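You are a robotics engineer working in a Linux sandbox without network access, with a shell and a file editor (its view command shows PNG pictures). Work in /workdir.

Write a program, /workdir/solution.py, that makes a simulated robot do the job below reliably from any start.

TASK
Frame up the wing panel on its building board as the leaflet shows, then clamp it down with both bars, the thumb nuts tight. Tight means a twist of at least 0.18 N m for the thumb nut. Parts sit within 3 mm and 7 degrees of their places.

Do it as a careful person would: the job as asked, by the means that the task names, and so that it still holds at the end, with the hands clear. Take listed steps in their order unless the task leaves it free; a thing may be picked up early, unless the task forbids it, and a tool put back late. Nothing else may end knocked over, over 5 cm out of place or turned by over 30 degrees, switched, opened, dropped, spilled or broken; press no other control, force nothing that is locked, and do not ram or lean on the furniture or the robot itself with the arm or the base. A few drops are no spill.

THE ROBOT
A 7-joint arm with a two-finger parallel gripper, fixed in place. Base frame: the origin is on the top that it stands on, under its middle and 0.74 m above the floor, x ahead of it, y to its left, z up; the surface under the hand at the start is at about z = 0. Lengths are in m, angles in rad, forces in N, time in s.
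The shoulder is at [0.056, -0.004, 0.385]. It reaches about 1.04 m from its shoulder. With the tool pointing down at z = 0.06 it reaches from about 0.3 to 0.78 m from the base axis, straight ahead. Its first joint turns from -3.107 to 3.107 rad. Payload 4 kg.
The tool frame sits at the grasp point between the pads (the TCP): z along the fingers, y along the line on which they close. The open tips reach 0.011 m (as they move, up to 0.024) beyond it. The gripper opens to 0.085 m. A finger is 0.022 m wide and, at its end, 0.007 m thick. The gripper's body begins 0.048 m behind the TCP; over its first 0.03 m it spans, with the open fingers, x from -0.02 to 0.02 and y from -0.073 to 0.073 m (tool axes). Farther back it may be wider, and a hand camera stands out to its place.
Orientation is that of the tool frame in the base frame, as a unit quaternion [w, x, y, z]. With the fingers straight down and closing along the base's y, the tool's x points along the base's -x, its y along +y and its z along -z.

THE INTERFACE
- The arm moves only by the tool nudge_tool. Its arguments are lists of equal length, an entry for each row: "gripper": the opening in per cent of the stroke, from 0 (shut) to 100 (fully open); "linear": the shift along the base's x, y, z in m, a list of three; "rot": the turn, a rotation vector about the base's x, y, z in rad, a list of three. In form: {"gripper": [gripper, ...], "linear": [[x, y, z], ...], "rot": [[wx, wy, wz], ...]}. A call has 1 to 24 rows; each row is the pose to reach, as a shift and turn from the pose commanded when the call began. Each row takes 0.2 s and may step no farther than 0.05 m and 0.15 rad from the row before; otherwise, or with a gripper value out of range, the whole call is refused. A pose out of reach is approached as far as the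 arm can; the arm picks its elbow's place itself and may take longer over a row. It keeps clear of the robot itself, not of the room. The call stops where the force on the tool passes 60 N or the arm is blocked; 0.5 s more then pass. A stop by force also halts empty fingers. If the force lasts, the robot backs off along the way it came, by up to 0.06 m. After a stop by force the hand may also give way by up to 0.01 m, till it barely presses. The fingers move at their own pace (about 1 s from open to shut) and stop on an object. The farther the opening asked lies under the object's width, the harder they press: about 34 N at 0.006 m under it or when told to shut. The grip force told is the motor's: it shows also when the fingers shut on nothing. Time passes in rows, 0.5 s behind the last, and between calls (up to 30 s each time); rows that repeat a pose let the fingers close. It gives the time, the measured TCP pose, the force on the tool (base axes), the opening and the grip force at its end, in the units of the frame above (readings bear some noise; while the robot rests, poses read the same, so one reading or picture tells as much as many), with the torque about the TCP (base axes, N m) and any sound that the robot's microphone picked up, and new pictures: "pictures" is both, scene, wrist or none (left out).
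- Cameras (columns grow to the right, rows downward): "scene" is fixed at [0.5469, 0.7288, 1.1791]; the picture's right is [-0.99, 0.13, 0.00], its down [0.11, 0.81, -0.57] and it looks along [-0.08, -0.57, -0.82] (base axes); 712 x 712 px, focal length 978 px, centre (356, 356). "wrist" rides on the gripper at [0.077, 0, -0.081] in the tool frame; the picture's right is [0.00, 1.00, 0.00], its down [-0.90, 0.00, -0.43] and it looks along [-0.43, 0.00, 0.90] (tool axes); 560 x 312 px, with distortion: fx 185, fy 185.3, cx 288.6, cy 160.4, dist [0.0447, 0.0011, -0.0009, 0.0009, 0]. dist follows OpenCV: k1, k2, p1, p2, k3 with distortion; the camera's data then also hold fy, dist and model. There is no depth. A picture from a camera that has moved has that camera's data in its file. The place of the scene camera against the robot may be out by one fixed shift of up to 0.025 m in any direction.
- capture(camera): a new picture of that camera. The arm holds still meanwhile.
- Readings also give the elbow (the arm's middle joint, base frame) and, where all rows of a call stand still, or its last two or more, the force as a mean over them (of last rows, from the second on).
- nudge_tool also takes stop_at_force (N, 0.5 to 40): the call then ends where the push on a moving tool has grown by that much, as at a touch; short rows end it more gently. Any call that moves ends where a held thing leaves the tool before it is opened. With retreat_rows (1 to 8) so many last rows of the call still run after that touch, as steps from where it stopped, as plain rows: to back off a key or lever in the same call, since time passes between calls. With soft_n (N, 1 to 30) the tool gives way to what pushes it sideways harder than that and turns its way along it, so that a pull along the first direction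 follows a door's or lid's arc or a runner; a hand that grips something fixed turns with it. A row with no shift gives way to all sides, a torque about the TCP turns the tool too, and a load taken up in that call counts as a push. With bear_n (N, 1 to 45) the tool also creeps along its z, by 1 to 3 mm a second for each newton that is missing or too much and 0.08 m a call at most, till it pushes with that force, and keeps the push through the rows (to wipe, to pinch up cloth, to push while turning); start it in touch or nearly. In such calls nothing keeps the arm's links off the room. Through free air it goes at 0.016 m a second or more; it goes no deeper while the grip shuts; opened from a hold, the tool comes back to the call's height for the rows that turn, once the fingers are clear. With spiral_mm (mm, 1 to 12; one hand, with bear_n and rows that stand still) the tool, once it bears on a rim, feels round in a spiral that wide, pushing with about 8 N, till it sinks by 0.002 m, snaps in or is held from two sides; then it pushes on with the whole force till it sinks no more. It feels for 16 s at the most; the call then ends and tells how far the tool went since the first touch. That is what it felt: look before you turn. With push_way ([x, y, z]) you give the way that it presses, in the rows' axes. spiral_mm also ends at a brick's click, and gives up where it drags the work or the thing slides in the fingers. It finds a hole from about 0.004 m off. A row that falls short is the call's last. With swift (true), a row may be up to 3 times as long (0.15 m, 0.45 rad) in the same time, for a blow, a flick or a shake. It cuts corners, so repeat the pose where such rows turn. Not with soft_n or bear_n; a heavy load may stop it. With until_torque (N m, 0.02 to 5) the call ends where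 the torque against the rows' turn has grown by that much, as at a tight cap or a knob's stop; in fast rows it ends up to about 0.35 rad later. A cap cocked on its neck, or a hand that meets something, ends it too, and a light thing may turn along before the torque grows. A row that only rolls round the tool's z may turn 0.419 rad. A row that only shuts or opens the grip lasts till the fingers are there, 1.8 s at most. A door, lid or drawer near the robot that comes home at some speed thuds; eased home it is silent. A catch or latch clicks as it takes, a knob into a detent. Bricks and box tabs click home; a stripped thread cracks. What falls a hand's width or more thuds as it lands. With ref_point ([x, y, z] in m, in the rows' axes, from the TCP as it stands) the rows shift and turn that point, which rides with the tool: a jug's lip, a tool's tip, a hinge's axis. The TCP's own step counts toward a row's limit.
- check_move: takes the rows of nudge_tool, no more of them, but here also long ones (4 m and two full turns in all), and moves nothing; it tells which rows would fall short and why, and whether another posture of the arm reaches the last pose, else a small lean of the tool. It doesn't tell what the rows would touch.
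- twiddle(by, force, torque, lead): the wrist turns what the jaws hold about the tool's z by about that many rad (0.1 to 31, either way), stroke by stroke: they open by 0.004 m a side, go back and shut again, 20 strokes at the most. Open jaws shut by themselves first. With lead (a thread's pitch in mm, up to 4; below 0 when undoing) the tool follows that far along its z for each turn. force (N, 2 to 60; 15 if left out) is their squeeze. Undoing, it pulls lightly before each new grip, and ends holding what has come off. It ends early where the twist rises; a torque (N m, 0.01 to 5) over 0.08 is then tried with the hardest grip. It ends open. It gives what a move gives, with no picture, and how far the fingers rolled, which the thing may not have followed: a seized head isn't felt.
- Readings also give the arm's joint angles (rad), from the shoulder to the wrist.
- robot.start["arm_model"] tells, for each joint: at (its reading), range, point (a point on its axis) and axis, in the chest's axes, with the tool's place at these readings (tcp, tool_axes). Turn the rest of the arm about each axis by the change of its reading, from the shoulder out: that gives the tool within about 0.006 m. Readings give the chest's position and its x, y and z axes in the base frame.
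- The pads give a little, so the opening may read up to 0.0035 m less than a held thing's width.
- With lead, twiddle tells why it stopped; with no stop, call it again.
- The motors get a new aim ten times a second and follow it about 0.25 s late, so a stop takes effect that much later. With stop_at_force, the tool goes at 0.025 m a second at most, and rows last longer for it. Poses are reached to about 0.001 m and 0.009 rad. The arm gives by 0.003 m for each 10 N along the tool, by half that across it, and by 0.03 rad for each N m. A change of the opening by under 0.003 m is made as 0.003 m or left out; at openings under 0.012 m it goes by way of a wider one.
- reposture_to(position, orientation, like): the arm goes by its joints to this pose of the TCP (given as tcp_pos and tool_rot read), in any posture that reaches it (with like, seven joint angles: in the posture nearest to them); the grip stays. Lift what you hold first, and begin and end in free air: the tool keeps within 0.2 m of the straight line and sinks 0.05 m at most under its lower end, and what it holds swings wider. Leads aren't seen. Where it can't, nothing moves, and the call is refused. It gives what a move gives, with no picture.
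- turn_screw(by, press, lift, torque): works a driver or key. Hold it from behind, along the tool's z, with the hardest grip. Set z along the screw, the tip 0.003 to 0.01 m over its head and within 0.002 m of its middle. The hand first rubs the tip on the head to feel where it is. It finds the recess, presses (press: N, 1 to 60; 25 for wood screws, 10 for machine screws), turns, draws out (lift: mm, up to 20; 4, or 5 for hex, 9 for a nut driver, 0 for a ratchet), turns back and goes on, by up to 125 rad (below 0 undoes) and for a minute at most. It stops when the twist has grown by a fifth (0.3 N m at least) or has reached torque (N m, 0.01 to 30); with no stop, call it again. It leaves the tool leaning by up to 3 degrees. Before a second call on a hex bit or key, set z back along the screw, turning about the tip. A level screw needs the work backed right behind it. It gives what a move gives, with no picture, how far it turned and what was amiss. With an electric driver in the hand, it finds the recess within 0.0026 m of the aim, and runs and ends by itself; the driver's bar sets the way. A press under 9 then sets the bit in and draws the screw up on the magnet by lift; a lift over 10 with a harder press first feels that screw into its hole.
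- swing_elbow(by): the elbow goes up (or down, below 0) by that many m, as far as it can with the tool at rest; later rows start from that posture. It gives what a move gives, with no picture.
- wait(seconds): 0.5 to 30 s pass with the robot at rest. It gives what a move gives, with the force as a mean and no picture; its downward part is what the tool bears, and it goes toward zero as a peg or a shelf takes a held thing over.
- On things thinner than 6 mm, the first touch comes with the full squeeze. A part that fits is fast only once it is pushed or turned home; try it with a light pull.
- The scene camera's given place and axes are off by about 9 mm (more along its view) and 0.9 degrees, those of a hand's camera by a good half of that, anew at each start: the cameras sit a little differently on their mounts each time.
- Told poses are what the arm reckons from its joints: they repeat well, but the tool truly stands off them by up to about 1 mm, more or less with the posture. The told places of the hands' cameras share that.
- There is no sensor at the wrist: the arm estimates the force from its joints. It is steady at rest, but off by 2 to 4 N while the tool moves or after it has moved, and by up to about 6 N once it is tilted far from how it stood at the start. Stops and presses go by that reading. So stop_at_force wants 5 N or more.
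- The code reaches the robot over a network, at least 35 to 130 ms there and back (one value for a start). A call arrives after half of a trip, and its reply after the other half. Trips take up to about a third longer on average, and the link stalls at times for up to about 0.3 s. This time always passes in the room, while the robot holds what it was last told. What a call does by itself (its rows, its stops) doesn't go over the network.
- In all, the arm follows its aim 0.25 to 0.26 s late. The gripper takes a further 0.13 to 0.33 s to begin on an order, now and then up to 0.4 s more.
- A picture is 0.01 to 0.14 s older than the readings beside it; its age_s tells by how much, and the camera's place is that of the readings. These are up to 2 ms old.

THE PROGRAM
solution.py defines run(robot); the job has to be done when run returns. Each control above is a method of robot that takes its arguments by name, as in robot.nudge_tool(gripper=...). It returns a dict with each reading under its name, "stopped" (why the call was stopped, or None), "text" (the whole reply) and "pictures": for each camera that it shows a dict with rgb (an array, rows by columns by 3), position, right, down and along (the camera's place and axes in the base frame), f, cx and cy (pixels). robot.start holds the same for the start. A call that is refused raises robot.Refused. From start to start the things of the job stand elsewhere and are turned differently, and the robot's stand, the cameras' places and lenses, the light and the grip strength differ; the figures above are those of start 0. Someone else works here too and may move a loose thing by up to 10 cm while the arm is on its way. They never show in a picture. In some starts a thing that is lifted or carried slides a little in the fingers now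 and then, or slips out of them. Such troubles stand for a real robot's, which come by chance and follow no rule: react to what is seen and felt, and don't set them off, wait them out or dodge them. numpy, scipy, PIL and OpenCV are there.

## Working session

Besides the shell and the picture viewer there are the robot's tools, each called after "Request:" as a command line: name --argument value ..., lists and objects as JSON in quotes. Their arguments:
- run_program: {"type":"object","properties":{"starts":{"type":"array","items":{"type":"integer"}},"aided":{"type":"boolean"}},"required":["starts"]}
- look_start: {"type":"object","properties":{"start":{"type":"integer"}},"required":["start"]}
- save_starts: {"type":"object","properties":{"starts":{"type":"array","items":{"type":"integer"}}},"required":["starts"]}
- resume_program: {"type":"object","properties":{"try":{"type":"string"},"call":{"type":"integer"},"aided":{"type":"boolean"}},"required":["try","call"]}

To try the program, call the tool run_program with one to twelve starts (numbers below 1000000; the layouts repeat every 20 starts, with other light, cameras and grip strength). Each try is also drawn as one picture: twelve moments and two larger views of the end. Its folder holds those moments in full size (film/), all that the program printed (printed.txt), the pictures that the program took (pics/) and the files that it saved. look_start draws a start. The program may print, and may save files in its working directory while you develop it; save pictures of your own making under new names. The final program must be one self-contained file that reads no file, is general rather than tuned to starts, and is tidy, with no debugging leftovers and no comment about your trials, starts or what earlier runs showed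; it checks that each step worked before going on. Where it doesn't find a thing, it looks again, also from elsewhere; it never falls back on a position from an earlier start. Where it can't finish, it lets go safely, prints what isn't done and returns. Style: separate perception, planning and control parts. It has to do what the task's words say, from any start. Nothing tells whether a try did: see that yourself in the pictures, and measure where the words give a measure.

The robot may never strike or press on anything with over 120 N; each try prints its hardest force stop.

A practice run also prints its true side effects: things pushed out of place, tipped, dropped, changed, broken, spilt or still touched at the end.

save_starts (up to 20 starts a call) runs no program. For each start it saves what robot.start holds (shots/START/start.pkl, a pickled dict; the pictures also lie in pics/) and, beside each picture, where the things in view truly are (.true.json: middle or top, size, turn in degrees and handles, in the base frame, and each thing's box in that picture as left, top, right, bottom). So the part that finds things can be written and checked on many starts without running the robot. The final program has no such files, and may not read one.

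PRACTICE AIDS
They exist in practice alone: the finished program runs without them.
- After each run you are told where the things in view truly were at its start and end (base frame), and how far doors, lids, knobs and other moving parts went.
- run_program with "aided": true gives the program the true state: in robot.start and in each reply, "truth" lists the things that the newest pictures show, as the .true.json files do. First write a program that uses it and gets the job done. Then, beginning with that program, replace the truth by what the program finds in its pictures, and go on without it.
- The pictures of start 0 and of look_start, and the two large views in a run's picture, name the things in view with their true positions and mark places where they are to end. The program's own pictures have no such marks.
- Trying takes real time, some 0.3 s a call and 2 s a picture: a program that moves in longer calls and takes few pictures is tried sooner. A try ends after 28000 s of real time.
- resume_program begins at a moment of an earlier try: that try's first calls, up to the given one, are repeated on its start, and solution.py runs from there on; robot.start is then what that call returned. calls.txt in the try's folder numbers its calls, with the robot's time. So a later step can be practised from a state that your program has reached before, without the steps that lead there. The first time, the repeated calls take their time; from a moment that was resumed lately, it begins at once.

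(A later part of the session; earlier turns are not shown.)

Request:
run_program --starts '[0,1,2,3,4,5,7,10]' --aided true

```text
start 0: the program ran to its end; ended at 597 s after 369 calls; force stops 0; side effects: none; picture: runs/024_start0/film.png
truly, at the start (base frame, m): leading edge strip middle [0.496, -0.086, 0.017], turned -135.0 degrees; main spar middle [0.501, -0.114, 0.02], turned -135.0 degrees; rear spar middle [0.517, -0.129, 0.018], turned -135.0 degrees; top stringer middle [0.544, -0.134, 0.016], turned -135.0 degrees; trailing edge strip middle [0.565, -0.155, 0.016], turned -135.0 degrees; root rib middle [0.627, 0.214, 0.018], turned -135.0 degrees; root rib middle [0.589, 0.176, 0.018], turned -135.0 degrees; wing rib middle [0.646, 0.233, 0.018], turned -135.0 degrees; wing rib middle [0.608, 0.195, 0.018], turned -135.0 degrees; wing rib middle [0.57, 0.157, 0.018], turned -135.0 degrees; wing rib middle [0.225, -0.188, 0.018], turned -135.0 degrees; wing rib middle [0.206, -0.207, 0.018], turned -135.0 degrees; wing rib middle [0.187, -0.226, 0.018], turned -135.0 degrees; wing rib middle [0.168, -0.246, 0.018], turned -135.0 degrees; wing rib middle [0.149, -0.265, 0.018], turned -135.0 degrees; wing tip block middle [0.311, -0.3, 0.017], turned -135.0 degrees
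truly, at the end (base frame, m): leading edge strip middle [0.496, -0.086, 0.017], turned -135.0 degrees; main spar middle [0.501, -0.114, 0.02], turned -135.0 degrees; rear spar middle [0.517, -0.129, 0.018], turned -135.0 degrees; top stringer middle [0.544, -0.134, 0.016], turned -135.0 degrees; trailing edge strip middle [0.565, -0.155, 0.016], turned -135.0 degrees; root rib middle [0.627, 0.214, 0.018], turned -135.0 degrees; root rib middle [0.589, 0.176, 0.018], turned -135.0 degrees; wing rib middle [0.446, 0.268, 0.002], turned 42.0 degrees; wing rib middle [0.608, 0.195, 0.018], turned -135.0 degrees; wing rib middle [0.57, 0.157, 0.018], turned -135.0 degrees; wing rib middle [0.225, -0.188, 0.018], turned -135.0 degrees; wing rib middle [0.206, -0.207, 0.018], turned -135.0 degrees; wing rib middle [0.187, -0.226, 0.018], turned -135.0 degrees; wing rib middle [0.168, -0.246, 0.018], turned -135.0 degrees; wing rib middle [0.164, -0.463, 0.002], turned 118.0 degrees; wing tip block middle [0.311, -0.3, 0.017], turned -135.0 degrees

start 1: the program ran to its end; ended at 688 s after 412 calls; force stops 0; side effects: winder leaflet was pushed out of place; picture: runs/024_start1/film.png
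truly, at the start (base frame, m): leading edge strip middle [0.496, -0.086, 0.017], turned -135.0 degrees; main spar middle [0.501, -0.114, 0.02], turned -135.0 degrees; rear spar middle [0.517, -0.129, 0.018], turned -135.0 degrees; top stringer middle [0.544, -0.134, 0.016], turned -135.0 degrees; trailing edge strip middle [0.565, -0.155, 0.016], turned -135.0 degrees; root rib middle [0.627, 0.214, 0.018], turned -135.0 degrees; root rib middle [0.589, 0.176, 0.018], turned -135.0 degrees; wing rib middle [0.646, 0.233, 0.018], turned -135.0 degrees; wing rib middle [0.608, 0.195, 0.018], turned -135.0 degrees; wing rib middle [0.57, 0.157, 0.018], turned -135.0 degrees; wing rib middle [0.225, -0.188, 0.018], turned -135.0 degrees; wing rib middle [0.206, -0.207, 0.018], turned -135.0 degrees; wing rib middle [0.187, -0.226, 0.018], turned -135.0 degrees; wing rib middle [0.168, -0.246, 0.018], turned -135.0 degrees; wing rib middle [0.149, -0.265, 0.018], turned -135.0 degrees; wing tip block middle [0.311, -0.3, 0.017], turned -135.0 degrees
truly, at the end (base frame, m): leading edge strip middle [-0.11, -0.322, 0.005], turned -169.0 degrees; main spar middle [0.501, -0.114, 0.02], turned -135.0 degrees; rear spar middle [0.517, -0.129, 0.018], turned -135.0 degrees; top stringer middle [0.544, -0.134, 0.016], turned -135.0 degrees; trailing edge strip middle [0.565, -0.155, 0.016], turned -135.0 degrees; root rib middle [0.627, 0.214, 0.018], turned -135.0 degrees; root rib middle [0.589, 0.176, 0.018], turned -135.0 degrees; wing rib middle [0.193, -0.434, 0.009], turned 135.0 degrees; wing rib middle [0.608, 0.195, 0.018], turned -135.0 degrees; wing rib middle [0.57, 0.157, 0.018], turned -135.0 degrees; wing rib middle [0.225, -0.188, 0.018], turned -135.0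 degrees; wing rib middle [0.206, -0.207, 0.018], turned -135.0 degrees; wing rib middle [0.187, -0.226, 0.018], turned -135.0 degrees; wing rib middle [0.168, -0.245, 0.018], turned -135.0 degrees; wing rib middle [0.149, -0.265, 0.018], turned -135.0 degrees; wing tip block middle [0.311, -0.3, 0.017], turned -135.0 degrees
GAVE UP 0 Trouble('no leading edge was found')

start 2: the program ran to its end; ended at 480 s after 286 calls; force stops 0; side effects: none; picture: runs/024_start2/film.png
truly, at the start (base frame, m): leading edge strip middle [0.567, -0.016, 0.017], turned -135.0 degrees; main spar middle [0.572, -0.043, 0.02], turned -135.0 degrees; rear spar middle [0.583, -0.064, 0.018], turned -135.0 degrees; top stringer middle [0.614, -0.063, 0.016], turned -135.0 degrees; trailing edge strip middle [0.636, -0.084, 0.016], turned -135.0 degrees; root rib middle [0.698, 0.285, 0.018], turned -135.0 degrees; root rib middle [0.66, 0.247, 0.018], turned -135.0 degrees; wing rib middle [0.717, 0.304, 0.018], turned -135.0 degrees; wing rib middle [0.679, 0.266, 0.018], turned -135.0 degrees; wing rib middle [0.641, 0.228, 0.018], turned -135.0 degrees; wing rib middle [0.296, -0.118, 0.018], turned -135.0 degrees; wing rib middle [0.277, -0.137, 0.018], turned -135.0 degrees; wing rib middle [0.258, -0.156, 0.018], turned -135.0 degrees; wing rib middle [0.238, -0.175, 0.018], turned -135.0 degrees; wing rib middle [0.219, -0.194, 0.018], turned -135.0 degrees; wing tip block middle [0.388, -0.224, 0.017], turned -139.0 degrees
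truly, at the end (base frame, m): leading edge strip middle [0.567, -0.016, 0.017], turned -135.0 degrees; main spar middle [0.572, -0.043, 0.02], turned -135.0 degrees; rear spar middle [0.583, -0.064, 0.018], turned -135.0 degrees; top stringer middle [0.42, 0.255, 0.003], turned -137.0 degrees; trailing edge strip middle [0.636, -0.084, 0.016], turned -135.0 degrees; root rib middle [0.698, 0.285, 0.018], turned -135.0 degrees; root rib middle [0.66, 0.247, 0.018], turned -135.0 degrees; wing rib middle [0.717, 0.305, 0.018], turned -135.0 degrees; wing rib middle [0.679, 0.266, 0.018], turned -135.0 degrees; wing rib middle [0.417, 0.296, 0.002], turned -44.0 degrees; wing rib middle [0.296, -0.118, 0.018], turned -135.0 degrees; wing rib middle [0.277, -0.137, 0.018], turned -135.0 degrees; wing rib middle [0.258, -0.156, 0.018], turned -135.0 degrees; wing rib middle [0.238, -0.175, 0.018], turned -135.0 degrees; wing rib middle [0.219, -0.194, 0.018], turned -135.0 degrees; wing tip block middle [0.388, -0.224, 0.017], turned -139.0 degrees
GAVE UP 0 Setback('the part slipped out of the fingers')

start 3: the program ran to its end; ended at 574 s after 358 calls; force stops 0; side effects: none; picture: runs/024_start3/film.png
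truly, at the start (base frame, m): leading edge strip middle [0.412, 0.19, 0.017], turned -90.0 degrees; main spar middle [0.435, 0.174, 0.02], turned -90.0 degrees; rear spar middle [0.457, 0.174, 0.018], turned -90.0 degrees; top stringer middle [0.479, 0.19, 0.016], turned -90.0 degrees; trailing edge strip middle [0.509, 0.19, 0.016], turned -90.0 degrees; root rib middle [0.292, 0.495, 0.018], turned -90.0 degrees; root rib middle [0.292, 0.441, 0.018], turned -90.0 degrees; wing rib middle [0.292, 0.522, 0.018], turned -90.0 degrees; wing rib middle [0.292, 0.468, 0.018], turned -90.0 degrees; wing rib middle [0.292, 0.414, 0.018], turned -90.0 degrees; wing rib middle [0.292, -0.074, 0.018], turned -90.0 degrees; wing rib middle [0.292, -0.101, 0.018], turned -90.0 degrees; wing rib middle [0.292, -0.128, 0.018], turned -90.0 degrees; wing rib middle [0.292, -0.155, 0.018], turned -90.0 degrees; wing rib middle [0.292, -0.182, 0.018], turned -90.0 degrees; wing tip block middle [0.431, -0.102, 0.017], turned -90.0 degrees
truly, at the end (base frame, m): leading edge strip middle [0.412, 0.19, 0.017], turned -90.0 degrees; main spar middle [0.435, 0.174, 0.02], turned -90.0 degrees; rear spar middle [0.089, 0.464, 0.002], turned -90.0 degrees; top stringer middle [0.479, 0.19, 0.016], turned -90.0 degrees; trailing edge strip middle [0.509, 0.19, 0.016], turned -90.0 degrees; root rib middle [0.292, 0.495, 0.018], turned -90.0 degrees; root rib middle [0.292, 0.441, 0.018], turned -90.0 degrees; wing rib middle [0.199, 0.545, 0.002], turned -9.0 degrees; wing rib middle [0.292, 0.468, 0.018], turned -90.0 degrees; wing rib middle [0.292, 0.414, 0.018], turned -90.0 degrees; wing rib middle [0.292, -0.074, 0.018], turned -90.0 degrees; wing rib middle [0.292, -0.101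, 0.018], turned -90.0 degrees; wing rib middle [0.292, -0.128, 0.018], turned -90.0 degrees; wing rib middle [0.292, -0.155, 0.018], turned -90.0 degrees; wing rib middle [0.292, -0.183, 0.018], turned -90.0 degrees; wing tip block middle [0.431, -0.102, 0.017], turned -90.0 degrees

start 4: the program ran to its end; ended at 484 s after 284 calls; force stops 0; side effects: none; picture: runs/024_start4/film.png
truly, at the start (base frame, m): leading edge strip middle [0.492, -0.091, 0.017], turned -135.0 degrees; main spar middle [0.501, -0.114, 0.02], turned -135.0 degrees; rear spar middle [0.517, -0.129, 0.018], turned -135.0 degrees; top stringer middle [0.544, -0.134, 0.016], turned -135.0 degrees; trailing edge strip middle [0.565, -0.155, 0.016], turned -135.0 degrees; root rib middle [0.627, 0.214, 0.018], turned -135.0 degrees; root rib middle [0.589, 0.176, 0.018], turned -135.0 degrees; wing rib middle [0.646, 0.233, 0.018], turned -135.0 degrees; wing rib middle [0.608, 0.195, 0.018], turned -135.0 degrees; wing rib middle [0.57, 0.157, 0.018], turned -135.0 degrees; wing rib middle [0.225, -0.188, 0.018], turned -135.0 degrees; wing rib middle [0.206, -0.207, 0.018], turned -135.0 degrees; wing rib middle [0.187, -0.226, 0.018], turned -135.0 degrees; wing rib middle [0.168, -0.246, 0.018], turned -135.0 degrees; wing rib middle [0.149, -0.265, 0.018], turned -135.0 degrees; wing tip block middle [0.312, -0.3, 0.017], turned -133.0 degrees
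truly, at the end (base frame, m): leading edge strip middle [0.492, -0.091, 0.017], turned -135.0 degrees; main spar middle [0.501, -0.114, 0.02], turned -135.0 degrees; rear spar middle [0.517, -0.129, 0.018], turned -135.0 degrees; top stringer middle [0.544, -0.134, 0.016], turned -135.0 degrees; trailing edge strip middle [0.565, -0.155, 0.016], turned -135.0 degrees; wing rib middle [0.239, -0.387, 0.002], turned -62.0 degrees; wing rib middle [0.225, -0.188, 0.018], turned -135.0 degrees; wing rib middle [0.206, -0.207, 0.018], turned -135.0 degrees; wing rib middle [0.187, -0.226, 0.018], turned -135.0 degrees; wing rib middle [0.168, -0.246, 0.018], turned -135.0 degrees; wing rib middle [0.149, -0.265, 0.018], turned -135.0 degrees; wing tip block middle [0.311, -0.3, 0.017], turned -133.0 degrees; thumb nut middle [0.275, -0.354, 0.012], turned 125.0 degrees; thumb nut middle [0.372, -0.394, 0.007], turned 9.0 degrees

start 5: the program ran to its end; ended at 535 s after 303 calls; force stops 0; side effects: none; picture: runs/024_start5/film.png
truly, at the start (base frame, m): leading edge strip middle [0.532, -0.051, 0.017], turned -135.0 degrees; main spar middle [0.537, -0.078, 0.02], turned -135.0 degrees; rear spar middle [0.552, -0.094, 0.018], turned -135.0 degrees; top stringer middle [0.579, -0.098, 0.016], turned -135.0 degrees; trailing edge strip middle [0.6, -0.119, 0.016], turned -135.0 degrees; root rib middle [0.663, 0.25, 0.018], turned -135.0 degrees; root rib middle [0.625, 0.211, 0.018], turned -135.0 degrees; wing rib middle [0.682, 0.269, 0.018], turned -135.0 degrees; wing rib middle [0.644, 0.23, 0.018], turned -135.0 degrees; wing rib middle [0.605, 0.192, 0.018], turned -135.0 degrees; wing rib middle [0.26, -0.153, 0.018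], turned -135.0 degrees; wing rib middle [0.241, -0.172, 0.018], turned -135.0 degrees; wing rib middle [0.222, -0.191, 0.018], turned -135.0 degrees; wing rib middle [0.203, -0.21, 0.018], turned -135.0 degrees; wing rib middle [0.184, -0.229, 0.018], turned -135.0 degrees; wing tip block middle [0.334, -0.277, 0.017], turned -135.0 degrees
truly, at the end (base frame, m): leading edge strip middle [0.532, -0.051, 0.017], turned -135.0 degrees; main spar middle [0.537, -0.078, 0.02], turned -135.0 degrees; rear spar middle [0.552, -0.094, 0.018], turned -135.0 degrees; top stringer middle [0.579, -0.098, 0.016], turned -135.0 degrees; trailing edge strip middle [0.6, -0.119, 0.016], turned -135.0 degrees; root rib middle [0.663, 0.25, 0.018], turned -135.0 degrees; root rib middle [0.625, 0.211, 0.018], turned -135.0 degrees; wing rib middle [0.428, 0.263, 0.002], turned -60.0 degrees; wing rib middle [0.644, 0.23, 0.018], turned -135.0 degrees; wing rib middle [0.605, 0.192, 0.018], turned -135.0 degrees; wing rib middle [0.26, -0.153, 0.018], turned -135.0 degrees; wing rib middle [0.241, -0.172, 0.018], turned -135.0 degrees; wing rib middle [0.222, -0.191, 0.018], turned -135.0 degrees; wing rib middle [0.2, -0.193, 0.021], turned -135.0 degrees; wing rib middle [0.184, -0.229, 0.018], turned -135.0 degrees; wing tip block middle [0.334, -0.277, 0.017], turned -135.0 degrees
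GAVE UP 2 FellShort('the arm fell short of its aim')

start 7: the program ran to its end; ended at 825 s after 549 calls; force stops 0; side effects: none; picture: runs/024_start7/film.png
truly, at the start (base frame, m): leading edge strip middle [0.412, 0.19, 0.017], turned -90.0 degrees; main spar middle [0.435, 0.174, 0.02], turned -90.0 degrees; rear spar middle [0.457, 0.174, 0.018], turned -90.0 degrees; top stringer middle [0.479, 0.19, 0.016], turned -90.0 degrees; trailing edge strip middle [0.509, 0.19, 0.016], turned -90.0 degrees; root rib middle [0.292, 0.495, 0.018], turned -90.0 degrees; root rib middle [0.292, 0.441, 0.018], turned -90.0 degrees; wing rib middle [0.292, 0.522, 0.018], turned -90.0 degrees; wing rib middle [0.292, 0.468, 0.018], turned -90.0 degrees; wing rib middle [0.292, 0.414, 0.018], turned -90.0 degrees; wing rib middle [0.292, -0.074, 0.018], turned -90.0 degrees; wing rib middle [0.292, -0.101, 0.018], turned -90.0 degrees; wing rib middle [0.292, -0.128, 0.018], turned -90.0 degrees; wing rib middle [0.292, -0.155, 0.018], turned -90.0 degrees; wing rib middle [0.292, -0.182, 0.018], turned -90.0 degrees; wing tip block middle [0.431, -0.083, 0.017], turned -87.0 degrees
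truly, at the end (base frame, m): main spar middle [0.435, 0.174, 0.02], turned -90.0 degrees; rear spar middle [0.457, 0.174, 0.018], turned -90.0 degrees; top stringer middle [0.479, 0.19, 0.016], turned -90.0 degrees; trailing edge strip middle [0.509, 0.19, 0.016], turned -90.0 degrees; root rib middle [0.292, 0.495, 0.018], turned -90.0 degrees; root rib middle [0.292, 0.441, 0.018], turned -90.0 degrees; wing rib middle [0.42, -0.292, 0.002], turned 174.0 degrees; wing rib middle [0.292, 0.468, 0.018], turned -90.0 degrees; wing rib middle [0.119, 0.436, 0.002], turned 1.0 degrees; wing rib middle [0.292, -0.074, 0.018], turned -90.0 degrees; wing rib middle [0.292, -0.101, 0.018], turned -90.0 degrees; wing rib middle [0.292, -0.128, 0.018], turned -90.0 degrees; wing rib middle [0.292, -0.155, 0.018], turned -90.0 degrees; wing rib middle [0.292, -0.182, 0.018], turned -90.0 degrees; wing tip block middle [0.431, -0.083, 0.017], turned -87.0 degrees; clamp bar middle [0.407, 0.485, 0.016], turned 0.0 degrees
GAVE UP 0 Trouble('no leading edge was found')
GAVE UP 2 Trouble('no wing rib was found')

start 10: the program ran to its end; ended at 488 s after 298 calls; force stops 0; side effects: none; picture: runs/024_start10/film.png
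truly, at the start (base frame, m): leading edge strip middle [0.567, -0.015, 0.017], turned -135.0 degrees; main spar middle [0.572, -0.043, 0.02], turned -135.0 degrees; rear spar middle [0.588, -0.059, 0.018], turned -135.0 degrees; top stringer middle [0.614, -0.063, 0.016], turned -135.0 degrees; trailing edge strip middle [0.636, -0.084, 0.016], turned -135.0 degrees; root rib middle [0.698, 0.285, 0.018], turned -135.0 degrees; root rib middle [0.66, 0.247, 0.018], turned -135.0 degrees; wing rib middle [0.717, 0.304, 0.018], turned -135.0 degrees; wing rib middle [0.679, 0.266, 0.018], turned -135.0 degrees; wing rib middle [0.641, 0.228, 0.018], turned -135.0 degrees; wing rib middle [0.296, -0.117, 0.018], turned -135.0 degrees; wing rib middle [0.277, -0.137, 0.018], turned -135.0 degrees; wing rib middle [0.258, -0.156, 0.018], turned -135.0 degrees; wing rib middle [0.239, -0.175, 0.018], turned -135.0 degrees; wing rib middle [0.219, -0.194, 0.018], turned -135.0 degrees; wing tip block middle [0.382, -0.229, 0.017], turned -135.0 degrees
truly, at the end (base frame, m): leading edge strip middle [0.567, -0.015, 0.017], turned -135.0 degrees; main spar middle [0.572, -0.043, 0.02], turned -135.0 degrees; rear spar middle [0.588, -0.059, 0.018], turned -135.0 degrees; top stringer middle [0.614, -0.063, 0.016], turned -135.0 degrees; trailing edge strip middle [0.636, -0.084, 0.016], turned -135.0 degrees; root rib middle [0.698, 0.285, 0.018], turned -135.0 degrees; root rib middle [0.66, 0.247, 0.018], turned -135.0 degrees; wing rib middle [0.717, 0.304, 0.018], turned -135.0 degrees; wing rib middle [0.679, 0.266, 0.018], turned -135.0 degrees; wing rib middle [0.353, 0.193, 0.002], turned -55.0 degrees; wing rib middle [0.296, -0.117, 0.018], turned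 -135.0 degrees; wing rib middle [0.277, -0.137, 0.018], turned -135.0 degrees; wing rib middle [0.258, -0.156, 0.018], turned -135.0 degrees; wing rib middle [0.239, -0.175, 0.018], turned -135.0 degrees; wing rib middle [0.219, -0.194, 0.018], turned -135.0 degrees; wing tip block middle [0.412, 0.281, 0.005], turned 134.0 degrees
GAVE UP 0 NoGrasp('the tip block cannot be taken from where it lies')
GAVE UP 1 Setback('the part slipped out of the fingers')
```

```bash
cd /workdir/dev; for s in 0 3 4; do echo == $s; grep -v "settled\|^  File\|^    \+[a-z~^]\|^Trace\|ramp joints" ../runs/024_start$s/log.txt | cut -c1-150 | sed 's/true-est/T-E/'; done
```

```text
== 0
found 20 leaflet [274.0 196.0] board [-0.6 0.1 0.4 0.0 0.0 -0.0]
0 top stringer call 66 t 110.9
   CLEARING [-190.0 -135.0 0.0] 4
   grasp [-20.2 216.9 15.9] [4.9 -0.0 19.1 180.0 0.0 2.5 9.0]
   fit pick #29 1.00 40 [0.0 0.2 -0.0 -0.0 -0.0 -0.0] T-E [-0.2 0.6 0.1] yaw 0.1 tilt 0.0
   touch [-0.1 0.4 0.1] [-1.2 -1.9 -0.6]  call 71
   shut 4.7
   fit locate #34 1.00 167 [-190.5 -145.7 3.8 -0.0 -0.0 -1.0] stance 0 T-E [-0.4 0.6 0.2] yaw -0.0 tilt 0.0
   END True
   grasp [-190.5 -145.7 3.8] [4.0 -0.0 19.3 179.0 -0.0 -0.0 16.0]
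   fit pick #35 1.00 62 [0.0 0.0 -0.0 -0.0 -0.0 -0.1] T-E [-0.4 0.6 0.2] yaw 0.1 tilt 0.0
   touch [-0.2 0.2 0.7] [-1.0 -0.2 -0.3]  call 90
   shut 4.7
   touch [0.2 0.3 0.9] [-0.5 -0.9 -1.4]  call 99
   fit locate #39 0.96 108 [-20.0 216.6 17.2 -0.0 -0.0 -0.2] stance 0 T-E [-0.5 1.0 -1.2] yaw 0.2 tilt 0.0
   HOME [0.3 -0.3 1.3 -0.0 -0.0 -0.2]
1 wing rib call 109 t 194.0
   CLEARING [440.0 180.0 0.0] 4
   grasp [351.7 30.4 17.6] [-0.0 4.0 21.1 90.0 -0.0 -0.0 14.0]
   fit pick #40 0.97 72 [-0.1 -0.8 -0.1 0.0 -0.0 -0.0] T-E [-0.2 1.4 0.5] yaw -0.0 tilt 0.0
   touch [0.6 -0.3 -0.0] [-0.5 -1.0 -0.8]  call 115
   shut 2.7
   fit locate #43 0.98 204 [440.1 186.6 1.7 -70.2 -68.7 -70.2] stance 1 T-E [0.5 -0.1 0.3] yaw 53.6 tilt 90.0
   CLEARING [440.0 180.0 0.0] 4
   grasp [440.1 186.6 1.7] [21.5 -3.6 0.0 -1.2 -0.0 0.0 30.0]
   fit pick #44 0.96 71 [-0.1 0.1 -0.2 0.0 0.0 -0.1] T-E [0.4 0.1 0.4] yaw 83.8 tilt 90.0
   touch [0.2 -0.6 0.4] [0.2 1.3 -0.4]  call 130
   pinch 19.0 asked 17.5 got 19.2 force 4.4
   ! nudge_tool stopped in row 4: the held thing left the tool; the commanded pose is now the measured one 
   DROPPED the part slipped out of the fingers call 132
   fit locate #47 0.26 54 [450.1 183.4 29.3 -69.5 -69.0 -69.2] stance 1 T-E [-1.0 0.3 -27.3] yaw 75.1 tilt 90.0
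   fit locate #53 0.97 143 [449.5 183.9 1.8 -69.8 -68.9 -69.8] stance 1 T-E [-0.5 -0.2 0.2] yaw 34.9 tilt 90.0
   SEARCH [449.5 183.9 1.8 -69.8 -68.9 -69.8]
   CLEARING [440.0 180.0 0.0] 4
   grasp [449.5 183.9 1.8] [21.5 -3.6 0.0 -0.7 -0.0 0.0 30.0]
   fit pick #54 0.97 72 [-0.1 -0.4 -0.1 0.1 0.0 -0.1] T-E [-0.0 -0.1 0.3] yaw 71.7 tilt 90.0
   touch [-0.2 -0.5 -0.1] [0.4 0.1 2.3]  call 161
   pinch 19.0 asked 17.5 got 18.7 force 3.6
   ! nudge_tool stopped in row 3: the held thing left the tool; the commanded pose is now the measured one 
   DROPPED the part slipped out of the fingers call 163
   fit locate #57 0.26 47 [474.5 181.1 33.4 -101.6 -95.2 -45.3] stance 1 T-E [3.6 0.5 -31.4] yaw -13.7 tilt 90.0
   fit locate #63 0.96 142 [478.3 181.4 1.7 -71.7 -67.7 -71.7] stance 1 T-E [-0.3 0.2 0.3] yaw 76.0 tilt 90.0
   SEARCH [478.3 181.4 1.7 -71.7 -67.7 -71.7]
   CLEARING [440.0 180.0 0.0] 4
   grasp [478.3 181.4 1.7] [21.5 -3.6 0.0 -3.3 0.0 0.0 30.0]
   fit pick #64 0.97 72 [-0.1 -0.2 0.1 0.1 0.0 -0.1] T-E [-0.1 0.0 0.4] yaw 75.0 tilt 90.0
   touch [0.5 -0.1 0.2] [1.1 -1.8 -0.5]  call 189
   pinch 19.0 asked 17.5 got 18.7 force 4.8
   ! nudge_tool stopped in row 3: the held thing left the tool; the commanded pose is now the measured one 
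   DROPPED the part slipped out of the fingers call 191
   fit locate #67 0.27 56 [482.2 180.5 25.5 -87.9 -90.1 -61.6] stance 1 T-E [-2.7 1.1 -23.5] yaw -26.5 tilt 90.0
   fit locate #73 0.97 143 [479.8 181.6 1.7 -71.1 -68.1 -71.1] stance 1 T-E [-0.4 0.0 0.3] yaw 83.1 tilt 90.0
   SEARCH [479.8 181.6 1.7 -71.1 -68.1 -71.1]
   CLEARING [440.0 180.0 0.0] 4
   grasp [479.8 181.6 1.7] [21.5 -3.6 0.0 -2.5 0.0 0.0 30.0]
   fit pick #74 0.96 71 [-0.1 -0.3 -0.1 0.1 0.0 -0.0] T-E [-0.0 0.1 0.4] yaw 75.0 tilt 90.0
   touch [0.1 -0.0 0.3] [1.8 -2.0 0.7]  call 218
   pinch 19.0 asked 17.5 got 18.7 force 4.7
   ! nudge_tool stopped in row 3: the held thing left the tool; the commanded pose is now the measured one 
   DROPPED the part slipped out of the fingers call 220
   fit locate #77 0.29 62 [482.5 180.7 19.2 -91.8 -89.7 -56.2] stance 1 T-E [-1.6 0.9 -17.2] yaw -18.1 tilt 90.0
   fit locate #83 0.97 144 [481.5 181.2 2.1 -71.1 -68.1 -71.1] stance 1 T-E [-0.6 0.4 -0.1] yaw 63.5 tilt 90.0
   SEARCH [481.5 181.2 2.1 -71.1 -68.1 -71.1]
   END False
2 wing rib call 240 t 397.5
   CLEARING [-225.0 -135.0 0.0] 4
   grasp [-352.6 30.1 16.9] [-0.0 4.0 21.1 89.8 0.0 0.0 14.0]
   fit pick #84 1.00 74 [0.5 -0.8 -0.1 0.0 -0.0 -0.0] T-E [0.1 1.0 1.1] yaw 0.2 tilt 0.0
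   touch [-0.2 0.3 0.1] [0.4 -0.5 -0.8]  call 247
   shut 3.2
   fit locate #87 0.96 200 [-222.1 -134.1 1.7 -82.3 59.9 82.3] stance 3 T-E [-0.6 -0.4 0.3] yaw -33.5 tilt 90.0
   CLEARING [-225.0 -135.0 0.0] 4
   grasp [-222.1 -134.1 1.7] [-21.5 -3.6 -0.0 -162.1 -0.0 -0.0 30.0]
   fit pick #88 0.97 72 [0.1 -0.3 0.0 0.2 -0.0 0.1] T-E [-0.9 -0.5 0.4] yaw -55.8 tilt 90.0
   touch [0.2 -0.0 0.2] [0.3 -2.8 -1.2]  call 261
   pinch 19.0 asked 17.5 got 18.7 force 4.5
   ! nudge_tool stopped in row 3: the held thing left the tool; the commanded pose is now the measured one 
   DROPPED the part slipped out of the fingers call 263
   fit locate #91 0.28 59 [-231.1 -135.0 25.8 -64.5 45.0 90.1] stance 3 T-E [-0.1 -0.9 -23.8] yaw 78.5 tilt 90.0
   fit locate #97 0.92 119 [-230.2 -136.1 1.5 -81.1 60.8 81.1] stance 3 T-E [-1.0 0.1 0.5] yaw -23.7 tilt 90.0
   SEARCH [-230.2 -136.1 1.5 -81.1 60.8 81.1]
   CLEARING [-225.0 -135.0 0.0] 4
   grasp [-230.2 -136.1 1.5] [-21.5 -3.6 -0.0 -163.7 -0.0 0.0 30.0]
   fit pick #98 0.97 72 [0.1 -0.6 0.0 0.1 -0.0 0.1] T-E [-1.6 -0.1 0.6] yaw -13.2 tilt 90.0
   touch [-0.7 0.1 0.3] [-1.1 0.2 1.0]  call 289
   pinch 19.0 asked 17.5 got 18.7 force 4.1
   ! nudge_tool stopped in row 3: the held thing left the tool; the commanded pose is now the measured one 
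   DROPPED the part slipped out of the fingers call 291
   fit locate #101 0.27 58 [-233.4 -135.2 26.7 -58.9 43.5 92.2] stance 3 T-E [0.8 -0.7 -24.7] yaw 73.9 tilt 90.0
   fit locate #107 0.95 122 [-231.8 -136.1 2.0 -80.5 61.3 80.5] stance 3 T-E [-0.7 0.2 0.0] yaw -24.8 tilt 90.0
   SEARCH [-231.8 -136.1 2.0 -80.5 61.3 80.5]
   CLEARING [-225.0 -135.0 0.0] 4
   grasp [-231.8 -136.1 2.0] [-21.5 -3.6 -0.0 -164.6 -0.0 0.0 30.0]
   fit pick #108 0.93 69 [0.1 -0.4 -0.0 0.1 -0.0 0.1] T-E [-1.2 0.1 0.1] yaw -13.9 tilt 90.0
   touch [0.5 -0.0 -0.3] [0.2 -1.3 -1.5]  call 318
   pinch 19.0 asked 17.5 got 18.7 force 4.2
   ! nudge_tool stopped in row 3: the held thing left the tool; the commanded pose is now the measured one 
   DROPPED the part slipped out of the fingers call 320
   fit locate #111 0.30 62 [-239.2 -136.5 26.0 -80.6 60.1 78.5] stance 3 T-E [5.2 0.6 -24.0] yaw -17.7 tilt 90.0
   fit locate #117 0.93 120 [-233.6 -136.2 2.1 -80.0 61.7 80.0] stance 3 T-E [-0.4 0.3 -0.1] yaw -26.0 tilt 90.0
   SEARCH [-233.6 -136.2 2.1 -80.0 61.7 80.0]
   CLEARING [-225.0 -135.0 0.0] 4
   grasp [-233.6 -136.2 2.1] [-21.5 -3.6 -0.0 -165.3 -0.0 0.0 30.0]
   fit pick #118 0.97 72 [0.1 -0.1 0.2 0.1 -0.0 0.1] T-E [-0.5 0.1 0.1] yaw -12.5 tilt 90.0
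   touch [0.4 -0.2 -0.1] [0.0 -1.4 -0.6]  call 347
   pinch 19.0 asked 17.5 got 18.7 force 4.1
   ! nudge_tool stopped in row 3: the held thing left the tool; the commanded pose is now the measured one 
   DROPPED the part slipped out of the fingers call 349
   fit locate #121 0.29 60 [-242.6 -137.5 22.1 -46.7 46.3 97.4] stance 3 T-E [7.2 1.6 -20.1] yaw 62.4 tilt 90.0
   fit locate #127 0.94 121 [-235.2 -136.1 1.8 -79.8 61.8 79.8] stance 3 T-E [-0.2 0.2 0.2] yaw -30.5 tilt 90.0
   SEARCH [-235.2 -136.1 1.8 -79.8 61.8 79.8]
   END False
== 3
found 20 leaflet [278.0 218.0] board [0.2 -0.1 0.5 -0.0 -0.0 -0.0]
0 rear spar call 65 t 112.1
   CLEARING [-295.0 -170.0 0.0] 4
   grasp [-3.7 194.5 18.2] [0.0 -0.0 19.6 -180.0 0.0 0.0 10.0]
   fit pick #35 0.99 82 [0.0 0.7 0.0 0.0 0.0 -0.1] T-E [-0.5 -0.1 -0.2] yaw 0.0 tilt 0.0
   touch [0.0 0.2 -0.1] [0.1 0.4 -0.3]  call 82
   shut 2.8
   fit locate #40 0.95 205 [-295.3 -172.8 2.3 -90.0 0.1 -0.1] stance 1 T-E [0.1 -0.1 -0.3] yaw 0.1 tilt 90.0
   CLEARING [-295.0 -170.0 0.0] 4
   grasp [-295.3 -172.8 2.3] [-5.8 -21.7 -0.0 179.9 -0.0 -0.0 22.0]
   fit pick #41 0.98 80 [-0.0 0.0 0.1 -0.0 0.1 0.0] T-E [0.1 -0.2 -0.3] yaw 0.3 tilt 90.0
   touch [0.3 0.2 -0.2] [-0.6 0.5 0.1]  call 101
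   pinch 11.0 asked 9.5 got 10.8 force 17.4
   ! nudge_tool stopped in row 2: the held thing left the tool; the commanded pose is now the measured one 
   DROPPED the part slipped out of the fingers call 103
   fit locate #46 0.95 246 [-295.2 -173.0 2.3 -90.0 0.1 -0.1] stance 1 T-E [0.0 0.1 -0.3] yaw 0.2 tilt 90.0
   CLEARING [-295.0 -170.0 0.0] 4
   grasp [-295.2 -173.0 2.3] [-5.8 -21.7 -0.0 179.8 -0.0 -0.0 22.0]
   fit pick #47 0.99 79 [-0.0 0.0 0.4 -0.0 0.1 0.0] T-E [0.0 -0.3 -0.3] yaw 0.2 tilt 90.0
   touch [-0.5 -0.2 -0.2] [0.0 1.1 0.6]  call 120
   pinch 11.0 asked 9.5 got 10.8 force 16.4
   ! nudge_tool stopped in row 3: the held thing left the tool; the commanded pose is now the measured one 
   DROPPED the part slipped out of the fingers call 122
   fit locate #52 0.96 250 [-295.1 -173.4 2.1 -90.0 -0.2 0.2] stance 1 T-E [-0.1 0.5 -0.1] yaw -0.2 tilt 90.0
   CLEARING [-295.0 -170.0 0.0] 4
   grasp [-295.1 -173.4 2.1] [-5.8 -21.7 -0.0 -179.8 0.0 -0.0 22.0]
   fit pick #53 0.97 78 [-0.0 0.0 0.2 0.0 0.1 0.0] T-E [-0.1 0.3 -0.1] yaw -0.2 tilt 90.0
   touch [0.2 -0.1 0.1] [1.1 -0.3 0.4]  call 137
   pinch 11.0 asked 9.5 got 10.8 force 16.9
   ! nudge_tool stopped in row 3: the held thing left the tool; the commanded pose is now the measured one 
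   DROPPED the part slipped out of the fingers call 139
   fit locate #58 0.94 246 [-294.8 -172.8 2.3 -90.0 -0.1 0.1] stance 1 T-E [-0.4 -0.1 -0.3] yaw -0.2 tilt 90.0
   CLEARING [-295.0 -170.0 0.0] 4
   grasp [-294.8 -172.8 2.3] [-5.8 -21.7 -0.0 -179.8 0.0 -0.0 22.0]
   fit pick #59 0.99 81 [0.0 -0.0 0.2 -0.0 0.1 -0.0] T-E [-0.4 -0.3 -0.3] yaw -0.1 tilt 90.0
   touch [-0.1 0.3 -0.5] [-0.1 0.1 0.4]  call 154
   pinch 11.0 asked 9.5 got 10.8 force 17.7
   ! nudge_tool stopped in row 3: the held thing left the tool; the commanded pose is now the measured one 
   DROPPED the part slipped out of the fingers call 156
   fit locate #64 0.94 245 [-294.4 -173.3 2.2 -90.0 -0.2 0.2] stance 1 T-E [0.2 0.4 -0.2] yaw -0.2 tilt 90.0
   END False
1 wing rib call 167 t 278.1
   CLEARING [-295.0 -100.0 0.0] 4
   grasp [-352.6 30.1 17.3] [-0.0 4.0 21.1 89.9 -0.0 -0.0 14.0]
   fit pick #65 0.96 71 [0.5 -0.9 -0.1 0.0 -0.0 0.0] T-E [-0.1 0.9 0.8] yaw 0.1 tilt 0.0
   touch [-0.0 -0.5 -0.3] [0.1 0.2 -0.8]  call 172
   shut 2.8
   fit locate #68 0.95 207 [-295.6 -105.0 1.9 73.8 -66.2 73.8] stance 1 T-E [0.4 0.1 0.1] yaw 73.6 tilt 90.0
   CLEARING [-295.0 -100.0 0.0] 4
   grasp [-295.6 -105.0 1.9] [21.5 -3.6 0.0 -173.8 -0.0 -0.0 30.0]
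   fit pick #69 0.99 73 [-0.1 0.0 -0.5 -0.1 0.0 -0.1] T-E [0.5 -0.5 0.2] yaw 55.7 tilt 90.0
   touch [-0.4 -0.2 -0.1] [-0.9 0.6 1.2]  call 186
   pinch 19.0 asked 17.5 got 19.1 force 4.4
   ! nudge_tool stopped in row 3: the held thing left the tool; the commanded pose is now the measured one 
   DROPPED the part slipped out of the fingers call 188
   fit locate #72 0.27 57 [-306.9 -105.1 28.8 91.2 -75.1 59.6] stance 1 T-E [2.7 -0.8 -26.8] yaw -27.7 tilt 90.0
   fit locate #78 0.96 135 [-304.0 -105.8 2.0 74.7 -65.7 74.7] stance 1 T-E [-0.2 -0.1 -0.0] yaw -45.0 tilt 90.0
   SEARCH [-304.0 -105.8 2.0 74.7 -65.7 74.7]
   CLEARING [-295.0 -100.0 0.0] 4
   grasp [-304.0 -105.8 2.0] [21.5 -3.6 0.0 -172.7 0.0 0.0 30.0]
   fit pick #79 0.96 71 [-0.1 0.1 -0.3 -0.0 0.0 -0.1] T-E [-0.1 -0.4 0.1] yaw 69.7 tilt 90.0
   touch [-0.3 -0.2 -0.5] [0.1 0.2 -0.5]  call 216
   pinch 19.0 asked 17.5 got 19.1 force 4.7
   ! nudge_tool stopped in row 3: the held thing left the tool; the commanded pose is now the measured one 
   DROPPED the part slipped out of the fingers call 218
   fit locate #82 0.29 62 [-313.7 -106.4 26.7 95.4 -75.7 55.1] stance 1 T-E [3.5 -0.5 -24.7] yaw -29.9 tilt 90.0
   fit locate #88 0.97 135 [-310.2 -107.0 1.9 75.5 -65.1 75.5] stance 1 T-E [0.0 0.1 0.1] yaw 89.3 tilt 90.0
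   SEARCH [-310.2 -107.0 1.9 75.5 -65.1 75.5]
   CLEARING [-295.0 -100.0 0.0] 4
   grasp [-310.2 -107.0 1.9] [21.5 -3.6 0.0 -171.6 0.0 0.0 30.0]
   fit pick #89 0.96 71 [-0.1 0.3 -0.3 -0.0 0.0 -0.1] T-E [0.3 -0.1 0.2] yaw 69.4 tilt 90.0
   touch [0.0 -0.2 0.3] [-0.5 0.6 0.6]  call 243
   pinch 19.0 asked 17.5 got 18.9 force 4.9
   ! nudge_tool stopped in row 3: the held thing left the tool; the commanded pose is now the measured one 
   DROPPED the part slipped out of the fingers call 245
   fit locate #92 0.28 58 [-315.1 -107.8 23.6 95.4 -79.8 56.5] stance 1 T-E [2.9 -0.1 -21.6] yaw -22.4 tilt 90.0
   fit locate #98 0.96 134 [-312.4 -108.2 1.9 75.0 -65.4 75.0] stance 1 T-E [0.2 0.3 0.1] yaw -89.6 tilt 90.0
   SEARCH [-312.4 -108.2 1.9 75.0 -65.4 75.0]
   CLEARING [-295.0 -100.0 0.0] 4
   grasp [-312.4 -108.2 1.9] [21.5 -3.6 0.0 -172.2 0.0 0.0 30.0]
   fit pick #99 0.00 0 [0.0 -0.0 -0.0 0.0 0.0 -0.0] T-E [-62.8 45.3 0.1] yaw 88.4 tilt 90.0
   DROPPED the part is not where it was call 268
   fit locate #102 0.00 0 [-312.4 -108.2 9.5 0.0 -0.0 97.8] stance 0 T-E [-62.8 45.3 -7.5] yaw -16.8 tilt 90.0
   fit locate #108 0.96 134 [-374.8 -63.7 1.8 73.2 -66.7 73.2] stance 1 T-E [-0.4 0.8 0.2] yaw -84.6 tilt 90.0
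   SEARCH [-374.8 -63.7 1.8 73.2 -66.7 73.2]
   END False
2 wing rib call 288 t 457.0
   CLEARING [475.0 75.0 0.0] 4
   grasp [352.0 30.3 17.7] [-0.0 4.0 21.1 90.1 -0.0 -0.0 14.0]
   fit pick #109 0.93 69 [-0.0 -0.8 -0.0 0.0 -0.0 -0.1] T-E [-0.2 0.6 0.3] yaw -0.0 tilt 0.0
   touch [-0.5 0.2 -0.1] [-0.5 -0.1 -0.4]  call 294
   shut 2.8
   fit locate #112 0.97 201 [475.0 80.2 1.6 -70.2 -68.7 -70.2] stance 1 T-E [-0.2 -0.1 0.4] yaw -60.2 tilt 90.0
   CLEARING [475.0 75.0 0.0] 4
   grasp [475.0 80.2 1.6] [21.5 -3.6 0.0 -1.3 -0.0 -0.0 30.0]
   fit pick #113 0.99 73 [-0.1 -0.1 0.2 0.2 0.0 -0.1] T-E [-0.1 -0.2 0.5] yaw -71.6 tilt 90.0
   touch [0.6 0.1 0.1] [-0.6 0.3 -0.5]  call 311
   pinch 19.0 asked 17.5 got 19.1 force 4.8
   pic before #114 w 19.1
   pic open #116 w 24.8
   shut 2.8
   pic shut #118 w 2.8
   touch [0.6 0.1 0.9] [-0.7 0.3 2.2]  call 329
   shut 2.8
   fit locate #122 0.91 195 [471.5 75.2 9.9 0.0 0.0 89.9] stance 0 T-E [-0.7 -0.1 0.1] yaw 0.1 tilt 0.0
   END True
   grasp [471.5 75.2 9.9] [0.0 4.0 21.1 -0.1 -0.0 0.0 14.0]
   fit pick #123 0.93 69 [-0.1 1.1 -0.0 -0.0 0.0 -0.0] T-E [0.3 0.0 0.1] yaw 0.1 tilt 0.0
   touch [0.5 -0.5 0.1] [0.3 -0.5 -0.4]  call 344
   shut 2.8
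   held #124 [-0.0 -0.7 -0.0 0.0 0.0 -0.0] T-E [-0.5 0.1 0.3] yaw 0.0 tilt 0.0
   touch [0.4 0.1 1.2] [-1.0 0.4 3.3]  call 351
   fit locate #126 0.84 108 [352.5 30.6 17.8 -0.0 -0.0 -0.2] stance 0 T-E [0.3 -0.5 0.2] yaw 0.2 tilt 0.0
   HOME [0.4 0.3 0.1 0.0 0.0 -0.3]
== 4
found 20 leaflet [290.0 238.0] board [-0.6 -0.1 0.2 0.0 0.0 0.0]
0 tip block call 65 t 113.9
   CLEARING [-225.0 -170.0 0.0] 4
   grasp [261.5 170.6 16.8] [-0.0 22.0 23.6 92.0 -0.0 -0.0 48.1]
   fit pick #29 1.00 91 [-0.2 0.2 -0.0 0.0 0.0 -0.2] T-E [-0.3 0.2 0.2] yaw 0.2 tilt 0.0
   touch [0.6 -0.2 0.1] [-0.1 1.0 0.9]  call 69
   shut 36.1
   fit locate #32 0.98 242 [-235.8 -166.4 5.5 -0.0 -0.0 83.8] stance 0 T-E [-0.3 0.1 -0.5] yaw 0.2 tilt 0.0
   END True
   grasp [-235.8 -166.4 5.5] [-0.0 22.0 23.6 173.8 -0.0 -0.0 48.1]
   fit pick #33 1.00 91 [0.3 0.2 -0.1 0.1 0.0 0.1] T-E [-0.2 -0.2 -0.5] yaw 0.1 tilt 0.0
   touch [0.2 -0.3 0.2] [1.6 -0.2 0.2]  call 84
   shut 36.1
   held #34 [0.2 0.2 0.0 -0.0 0.0 -0.4] T-E [-0.4 -0.1 0.0] yaw 0.5 tilt 1.0
   touch [0.1 -0.2 2.0] [-0.1 0.2 4.7]  call 91
   fit locate #36 0.97 177 [261.9 170.3 16.9 -0.0 -0.0 2.1] stance 0 T-E [-0.2 0.0 0.1] yaw -0.1 tilt 0.0
   HOME [0.4 -0.4 0.1 0.0 0.0 0.1]
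1 wing rib call 97 t 186.2
   CLEARING [440.0 180.0 0.0] 4
   grasp [-352.6 30.1 17.3] [-0.0 4.0 21.1 89.8 -0.0 0.0 14.0]
   fit pick #37 0.97 68 [0.5 -1.2 -0.0 0.0 -0.0 0.2] T-E [-0.0 1.4 0.7] yaw 0.0 tilt 0.0
   touch [-0.4 0.0 0.5] [-0.5 -0.1 1.0]  call 102
   shut 2.7
   fit locate #40 0.97 203 [439.3 187.7 1.8 -69.2 69.3 69.2] stance 3 T-E [-0.9 -0.4 0.2] yaw 70.1 tilt 90.0
   CLEARING [440.0 180.0 0.0] 4
   grasp [439.3 187.7 1.8] [-21.5 -3.6 -0.0 -0.1 -0.0 0.0 30.0]
   fit pick #41 0.97 72 [0.1 0.0 -0.1 0.1 -0.0 -0.0] T-E [-0.8 -0.4 0.2] yaw 68.0 tilt 90.0
   touch [0.1 -0.1 0.5] [-0.1 -0.2 -0.1]  call 118
   pinch 19.0 asked 14.3 got 19.4 force 10.3
   ! nudge_tool stopped in row 3: the held thing left the tool; the commanded pose is now the measured one 
   DROPPED the part slipped out of the fingers call 121
   fit locate #44 0.95 202 [431.0 190.3 1.7 -61.7 73.8 61.7] stance 3 T-E [-0.3 0.5 0.3] yaw -24.7 tilt 90.0
   CLEARING [440.0 180.0 0.0] 4
   grasp [431.0 190.3 1.7] [-21.5 -3.6 -0.0 -10.3 -0.0 -0.0 30.0]
   fit pick #45 0.95 70 [0.1 0.2 -0.3 -0.0 -0.0 -0.0] T-E [-0.0 0.7 0.4] yaw -24.8 tilt 90.0
   touch [-0.3 0.1 0.3] [-0.1 -0.4 2.0]  call 133
   pinch 19.0 asked 14.3 got 19.4 force 10.3
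   ! nudge_tool stopped in row 3: the held thing left the tool; the commanded pose is now the measured one 
   DROPPED the part slipped out of the fingers call 136
   fit locate #48 0.96 213 [422.1 194.1 1.9 -60.0 74.7 60.0] stance 3 T-E [-0.6 0.2 0.1] yaw -11.1 tilt 90.0
   CLEARING [440.0 180.0 0.0] 4
   grasp [422.1 194.1 1.9] [-21.5 -3.6 -0.0 -12.5 -0.0 -0.0 30.0]
   fit pick #49 0.99 73 [0.0 -0.0 -0.2 0.1 -0.0 -0.0] T-E [-0.5 0.5 0.2] yaw -24.4 tilt 90.0
   touch [0.5 0.2 0.0] [0.3 1.1 1.9]  call 150
   pinch 19.0 asked 14.3 got 19.4 force 11.0
   pic before #50 w 19.4
   pic open #52 w 24.3
   shut 2.7
   pic shut #54 w 2.7
   touch [0.7 0.1 1.3] [-0.7 0.3 4.0]  call 169
   shut 2.7
   fit locate #58 0.92 203 [436.6 180.2 9.6 0.0 0.0 90.2] stance 0 T-E [0.4 -0.0 0.4] yaw -0.2 tilt 0.0
   END True
   grasp [436.6 180.2 9.6] [0.0 4.0 21.1 0.2 -0.0 0.0 14.0]
   fit pick #59 1.00 72 [-0.1 -0.3 -0.0 -0.0 -0.0 0.0] T-E [0.1 0.0 0.5] yaw -0.2 tilt 0.0
   touch [-0.1 0.3 0.1] [0.3 0.3 1.3]  call 183
   shut 2.7
   held #60 [-0.1 0.2 -0.0 0.0 -0.0 -0.0] T-E [-0.7 -0.6 -0.3] yaw 0.0 tilt 0.0
   touch [0.3 -0.2 1.3] [-0.6 -1.2 3.9]  call 193
   fit locate #62 0.88 130 [-352.6 29.9 17.5 -0.0 0.0 -0.3] stance 0 T-E [-0.2 -0.4 0.5] yaw 0.3 tilt 0.0
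   HOME [-0.0 -0.2 0.2 0.0 0.0 -0.1]
2 wing rib call 200 t 353.1
   CLEARING [440.0 180.0 0.0] 4
   grasp [-244.4 30.2 17.4] [-0.0 4.0 21.1 89.8 -0.0 -0.0 14.0]
   fit pick #63 0.97 68 [0.3 -1.0 -0.0 0.0 -0.0 0.2] T-E [-0.5 1.0 0.6] yaw -0.0 tilt 0.0
   touch [0.8 -0.7 -0.2] [0.2 0.5 0.7]  call 205
   shut 2.7
   fit locate #66 0.97 198 [440.1 191.8 2.2 -68.8 69.6 68.8] stance 3 T-E [-0.2 -0.3 -0.2] yaw 59.7 tilt 90.0
   CLEARING [440.0 180.0 0.0] 4
   grasp [440.1 191.8 2.2] [-21.5 -3.6 -0.0 -0.7 -0.0 0.0 30.0]
   fit pick #67 0.97 72 [0.1 -0.2 -0.4 0.0 -0.0 -0.0] T-E [-0.5 0.1 -0.1] yaw 66.9 tilt 90.0
   touch [0.6 0.6 -0.0] [-0.2 -1.4 0.5]  call 223
   pinch 19.0 asked 14.3 got 19.4 force 10.2
   ! nudge_tool stopped in row 7: the held thing left the tool; the commanded pose is now the measured one 
   DROPPED the part slipped out of the fingers call 226
   fit locate #70 0.03 5 [378.2 167.7 93.3 -72.6 66.4 71.0] stance 3 T-E [-6.2 12.4 -88.3] yaw -5.2 tilt 103.0
   fit locate #76 0.98 145 [371.5 179.8 4.9 -5.4 90.0 8.9] stance 3 T-E [0.4 0.4 0.1] yaw 80.8 tilt 103.0
   SEARCH [371.5 179.8 4.9 -5.4 90.0 8.9]
   CLEARING [440.0 180.0 0.0] 4
   grasp [371.5 179.8 4.9] [-21.5 -3.6 -0.0 99.1 2.2 0.4 30.0]
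   fit pick #77 0.96 71 [0.0 -0.1 0.4 0.1 -0.0 0.0] T-E [-0.0 0.4 0.2] yaw 80.9 tilt 103.0
   touch [0.3 -0.5 2.5] [-1.3 0.0 8.2]  call 250
   DROPPED the fingers met something on the way call 250
   fit locate #80 0.97 216 [371.9 180.1 5.1 -5.4 90.0 9.0] stance 3 T-E [0.1 0.1 -0.1] yaw 81.0 tilt 103.0
   CLEARING [440.0 180.0 0.0] 4
   grasp [371.9 180.1 5.1] [-21.5 -3.6 -0.0 99.1 2.3 0.4 30.0]
   fit pick #81 1.00 74 [0.0 -0.4 0.2 0.2 -0.0 0.0] T-E [-0.1 0.4 -0.1] yaw 81.1 tilt 103.0
   touch [0.3 -0.8 2.4] [-0.2 0.4 5.3]  call 261
   DROPPED the fingers met something on the way call 261
   fit locate #84 0.98 218 [371.8 180.2 5.8 -5.2 90.0 9.1] stance 3 T-E [0.2 -0.0 -0.8] yaw 81.1 tilt 103.0
   CLEARING [440.0 180.0 0.0] 4
   grasp [371.8 180.2 5.8] [-21.5 20.4 -1.2 99.1 2.4 0.4 27.6]
   fit pick #85 0.99 73 [0.0 0.2 0.2 0.1 -0.0 0.0] T-E [0.1 -0.2 -0.7] yaw 81.1 tilt 103.0
   touch [0.3 -0.3 1.0] [0.9 -0.6 3.1]  call 272
   shut 0.0
   pinch 16.6 asked 0.0 got 0.0 force 0.8
   DROPPED the fingers did not shut on the part call 277
   fit locate #88 0.96 213 [374.0 180.4 2.4 -0.8 90.0 0.8] stance 3 T-E [0.1 0.5 -0.4] yaw -27.4 tilt 90.0
   END False
```

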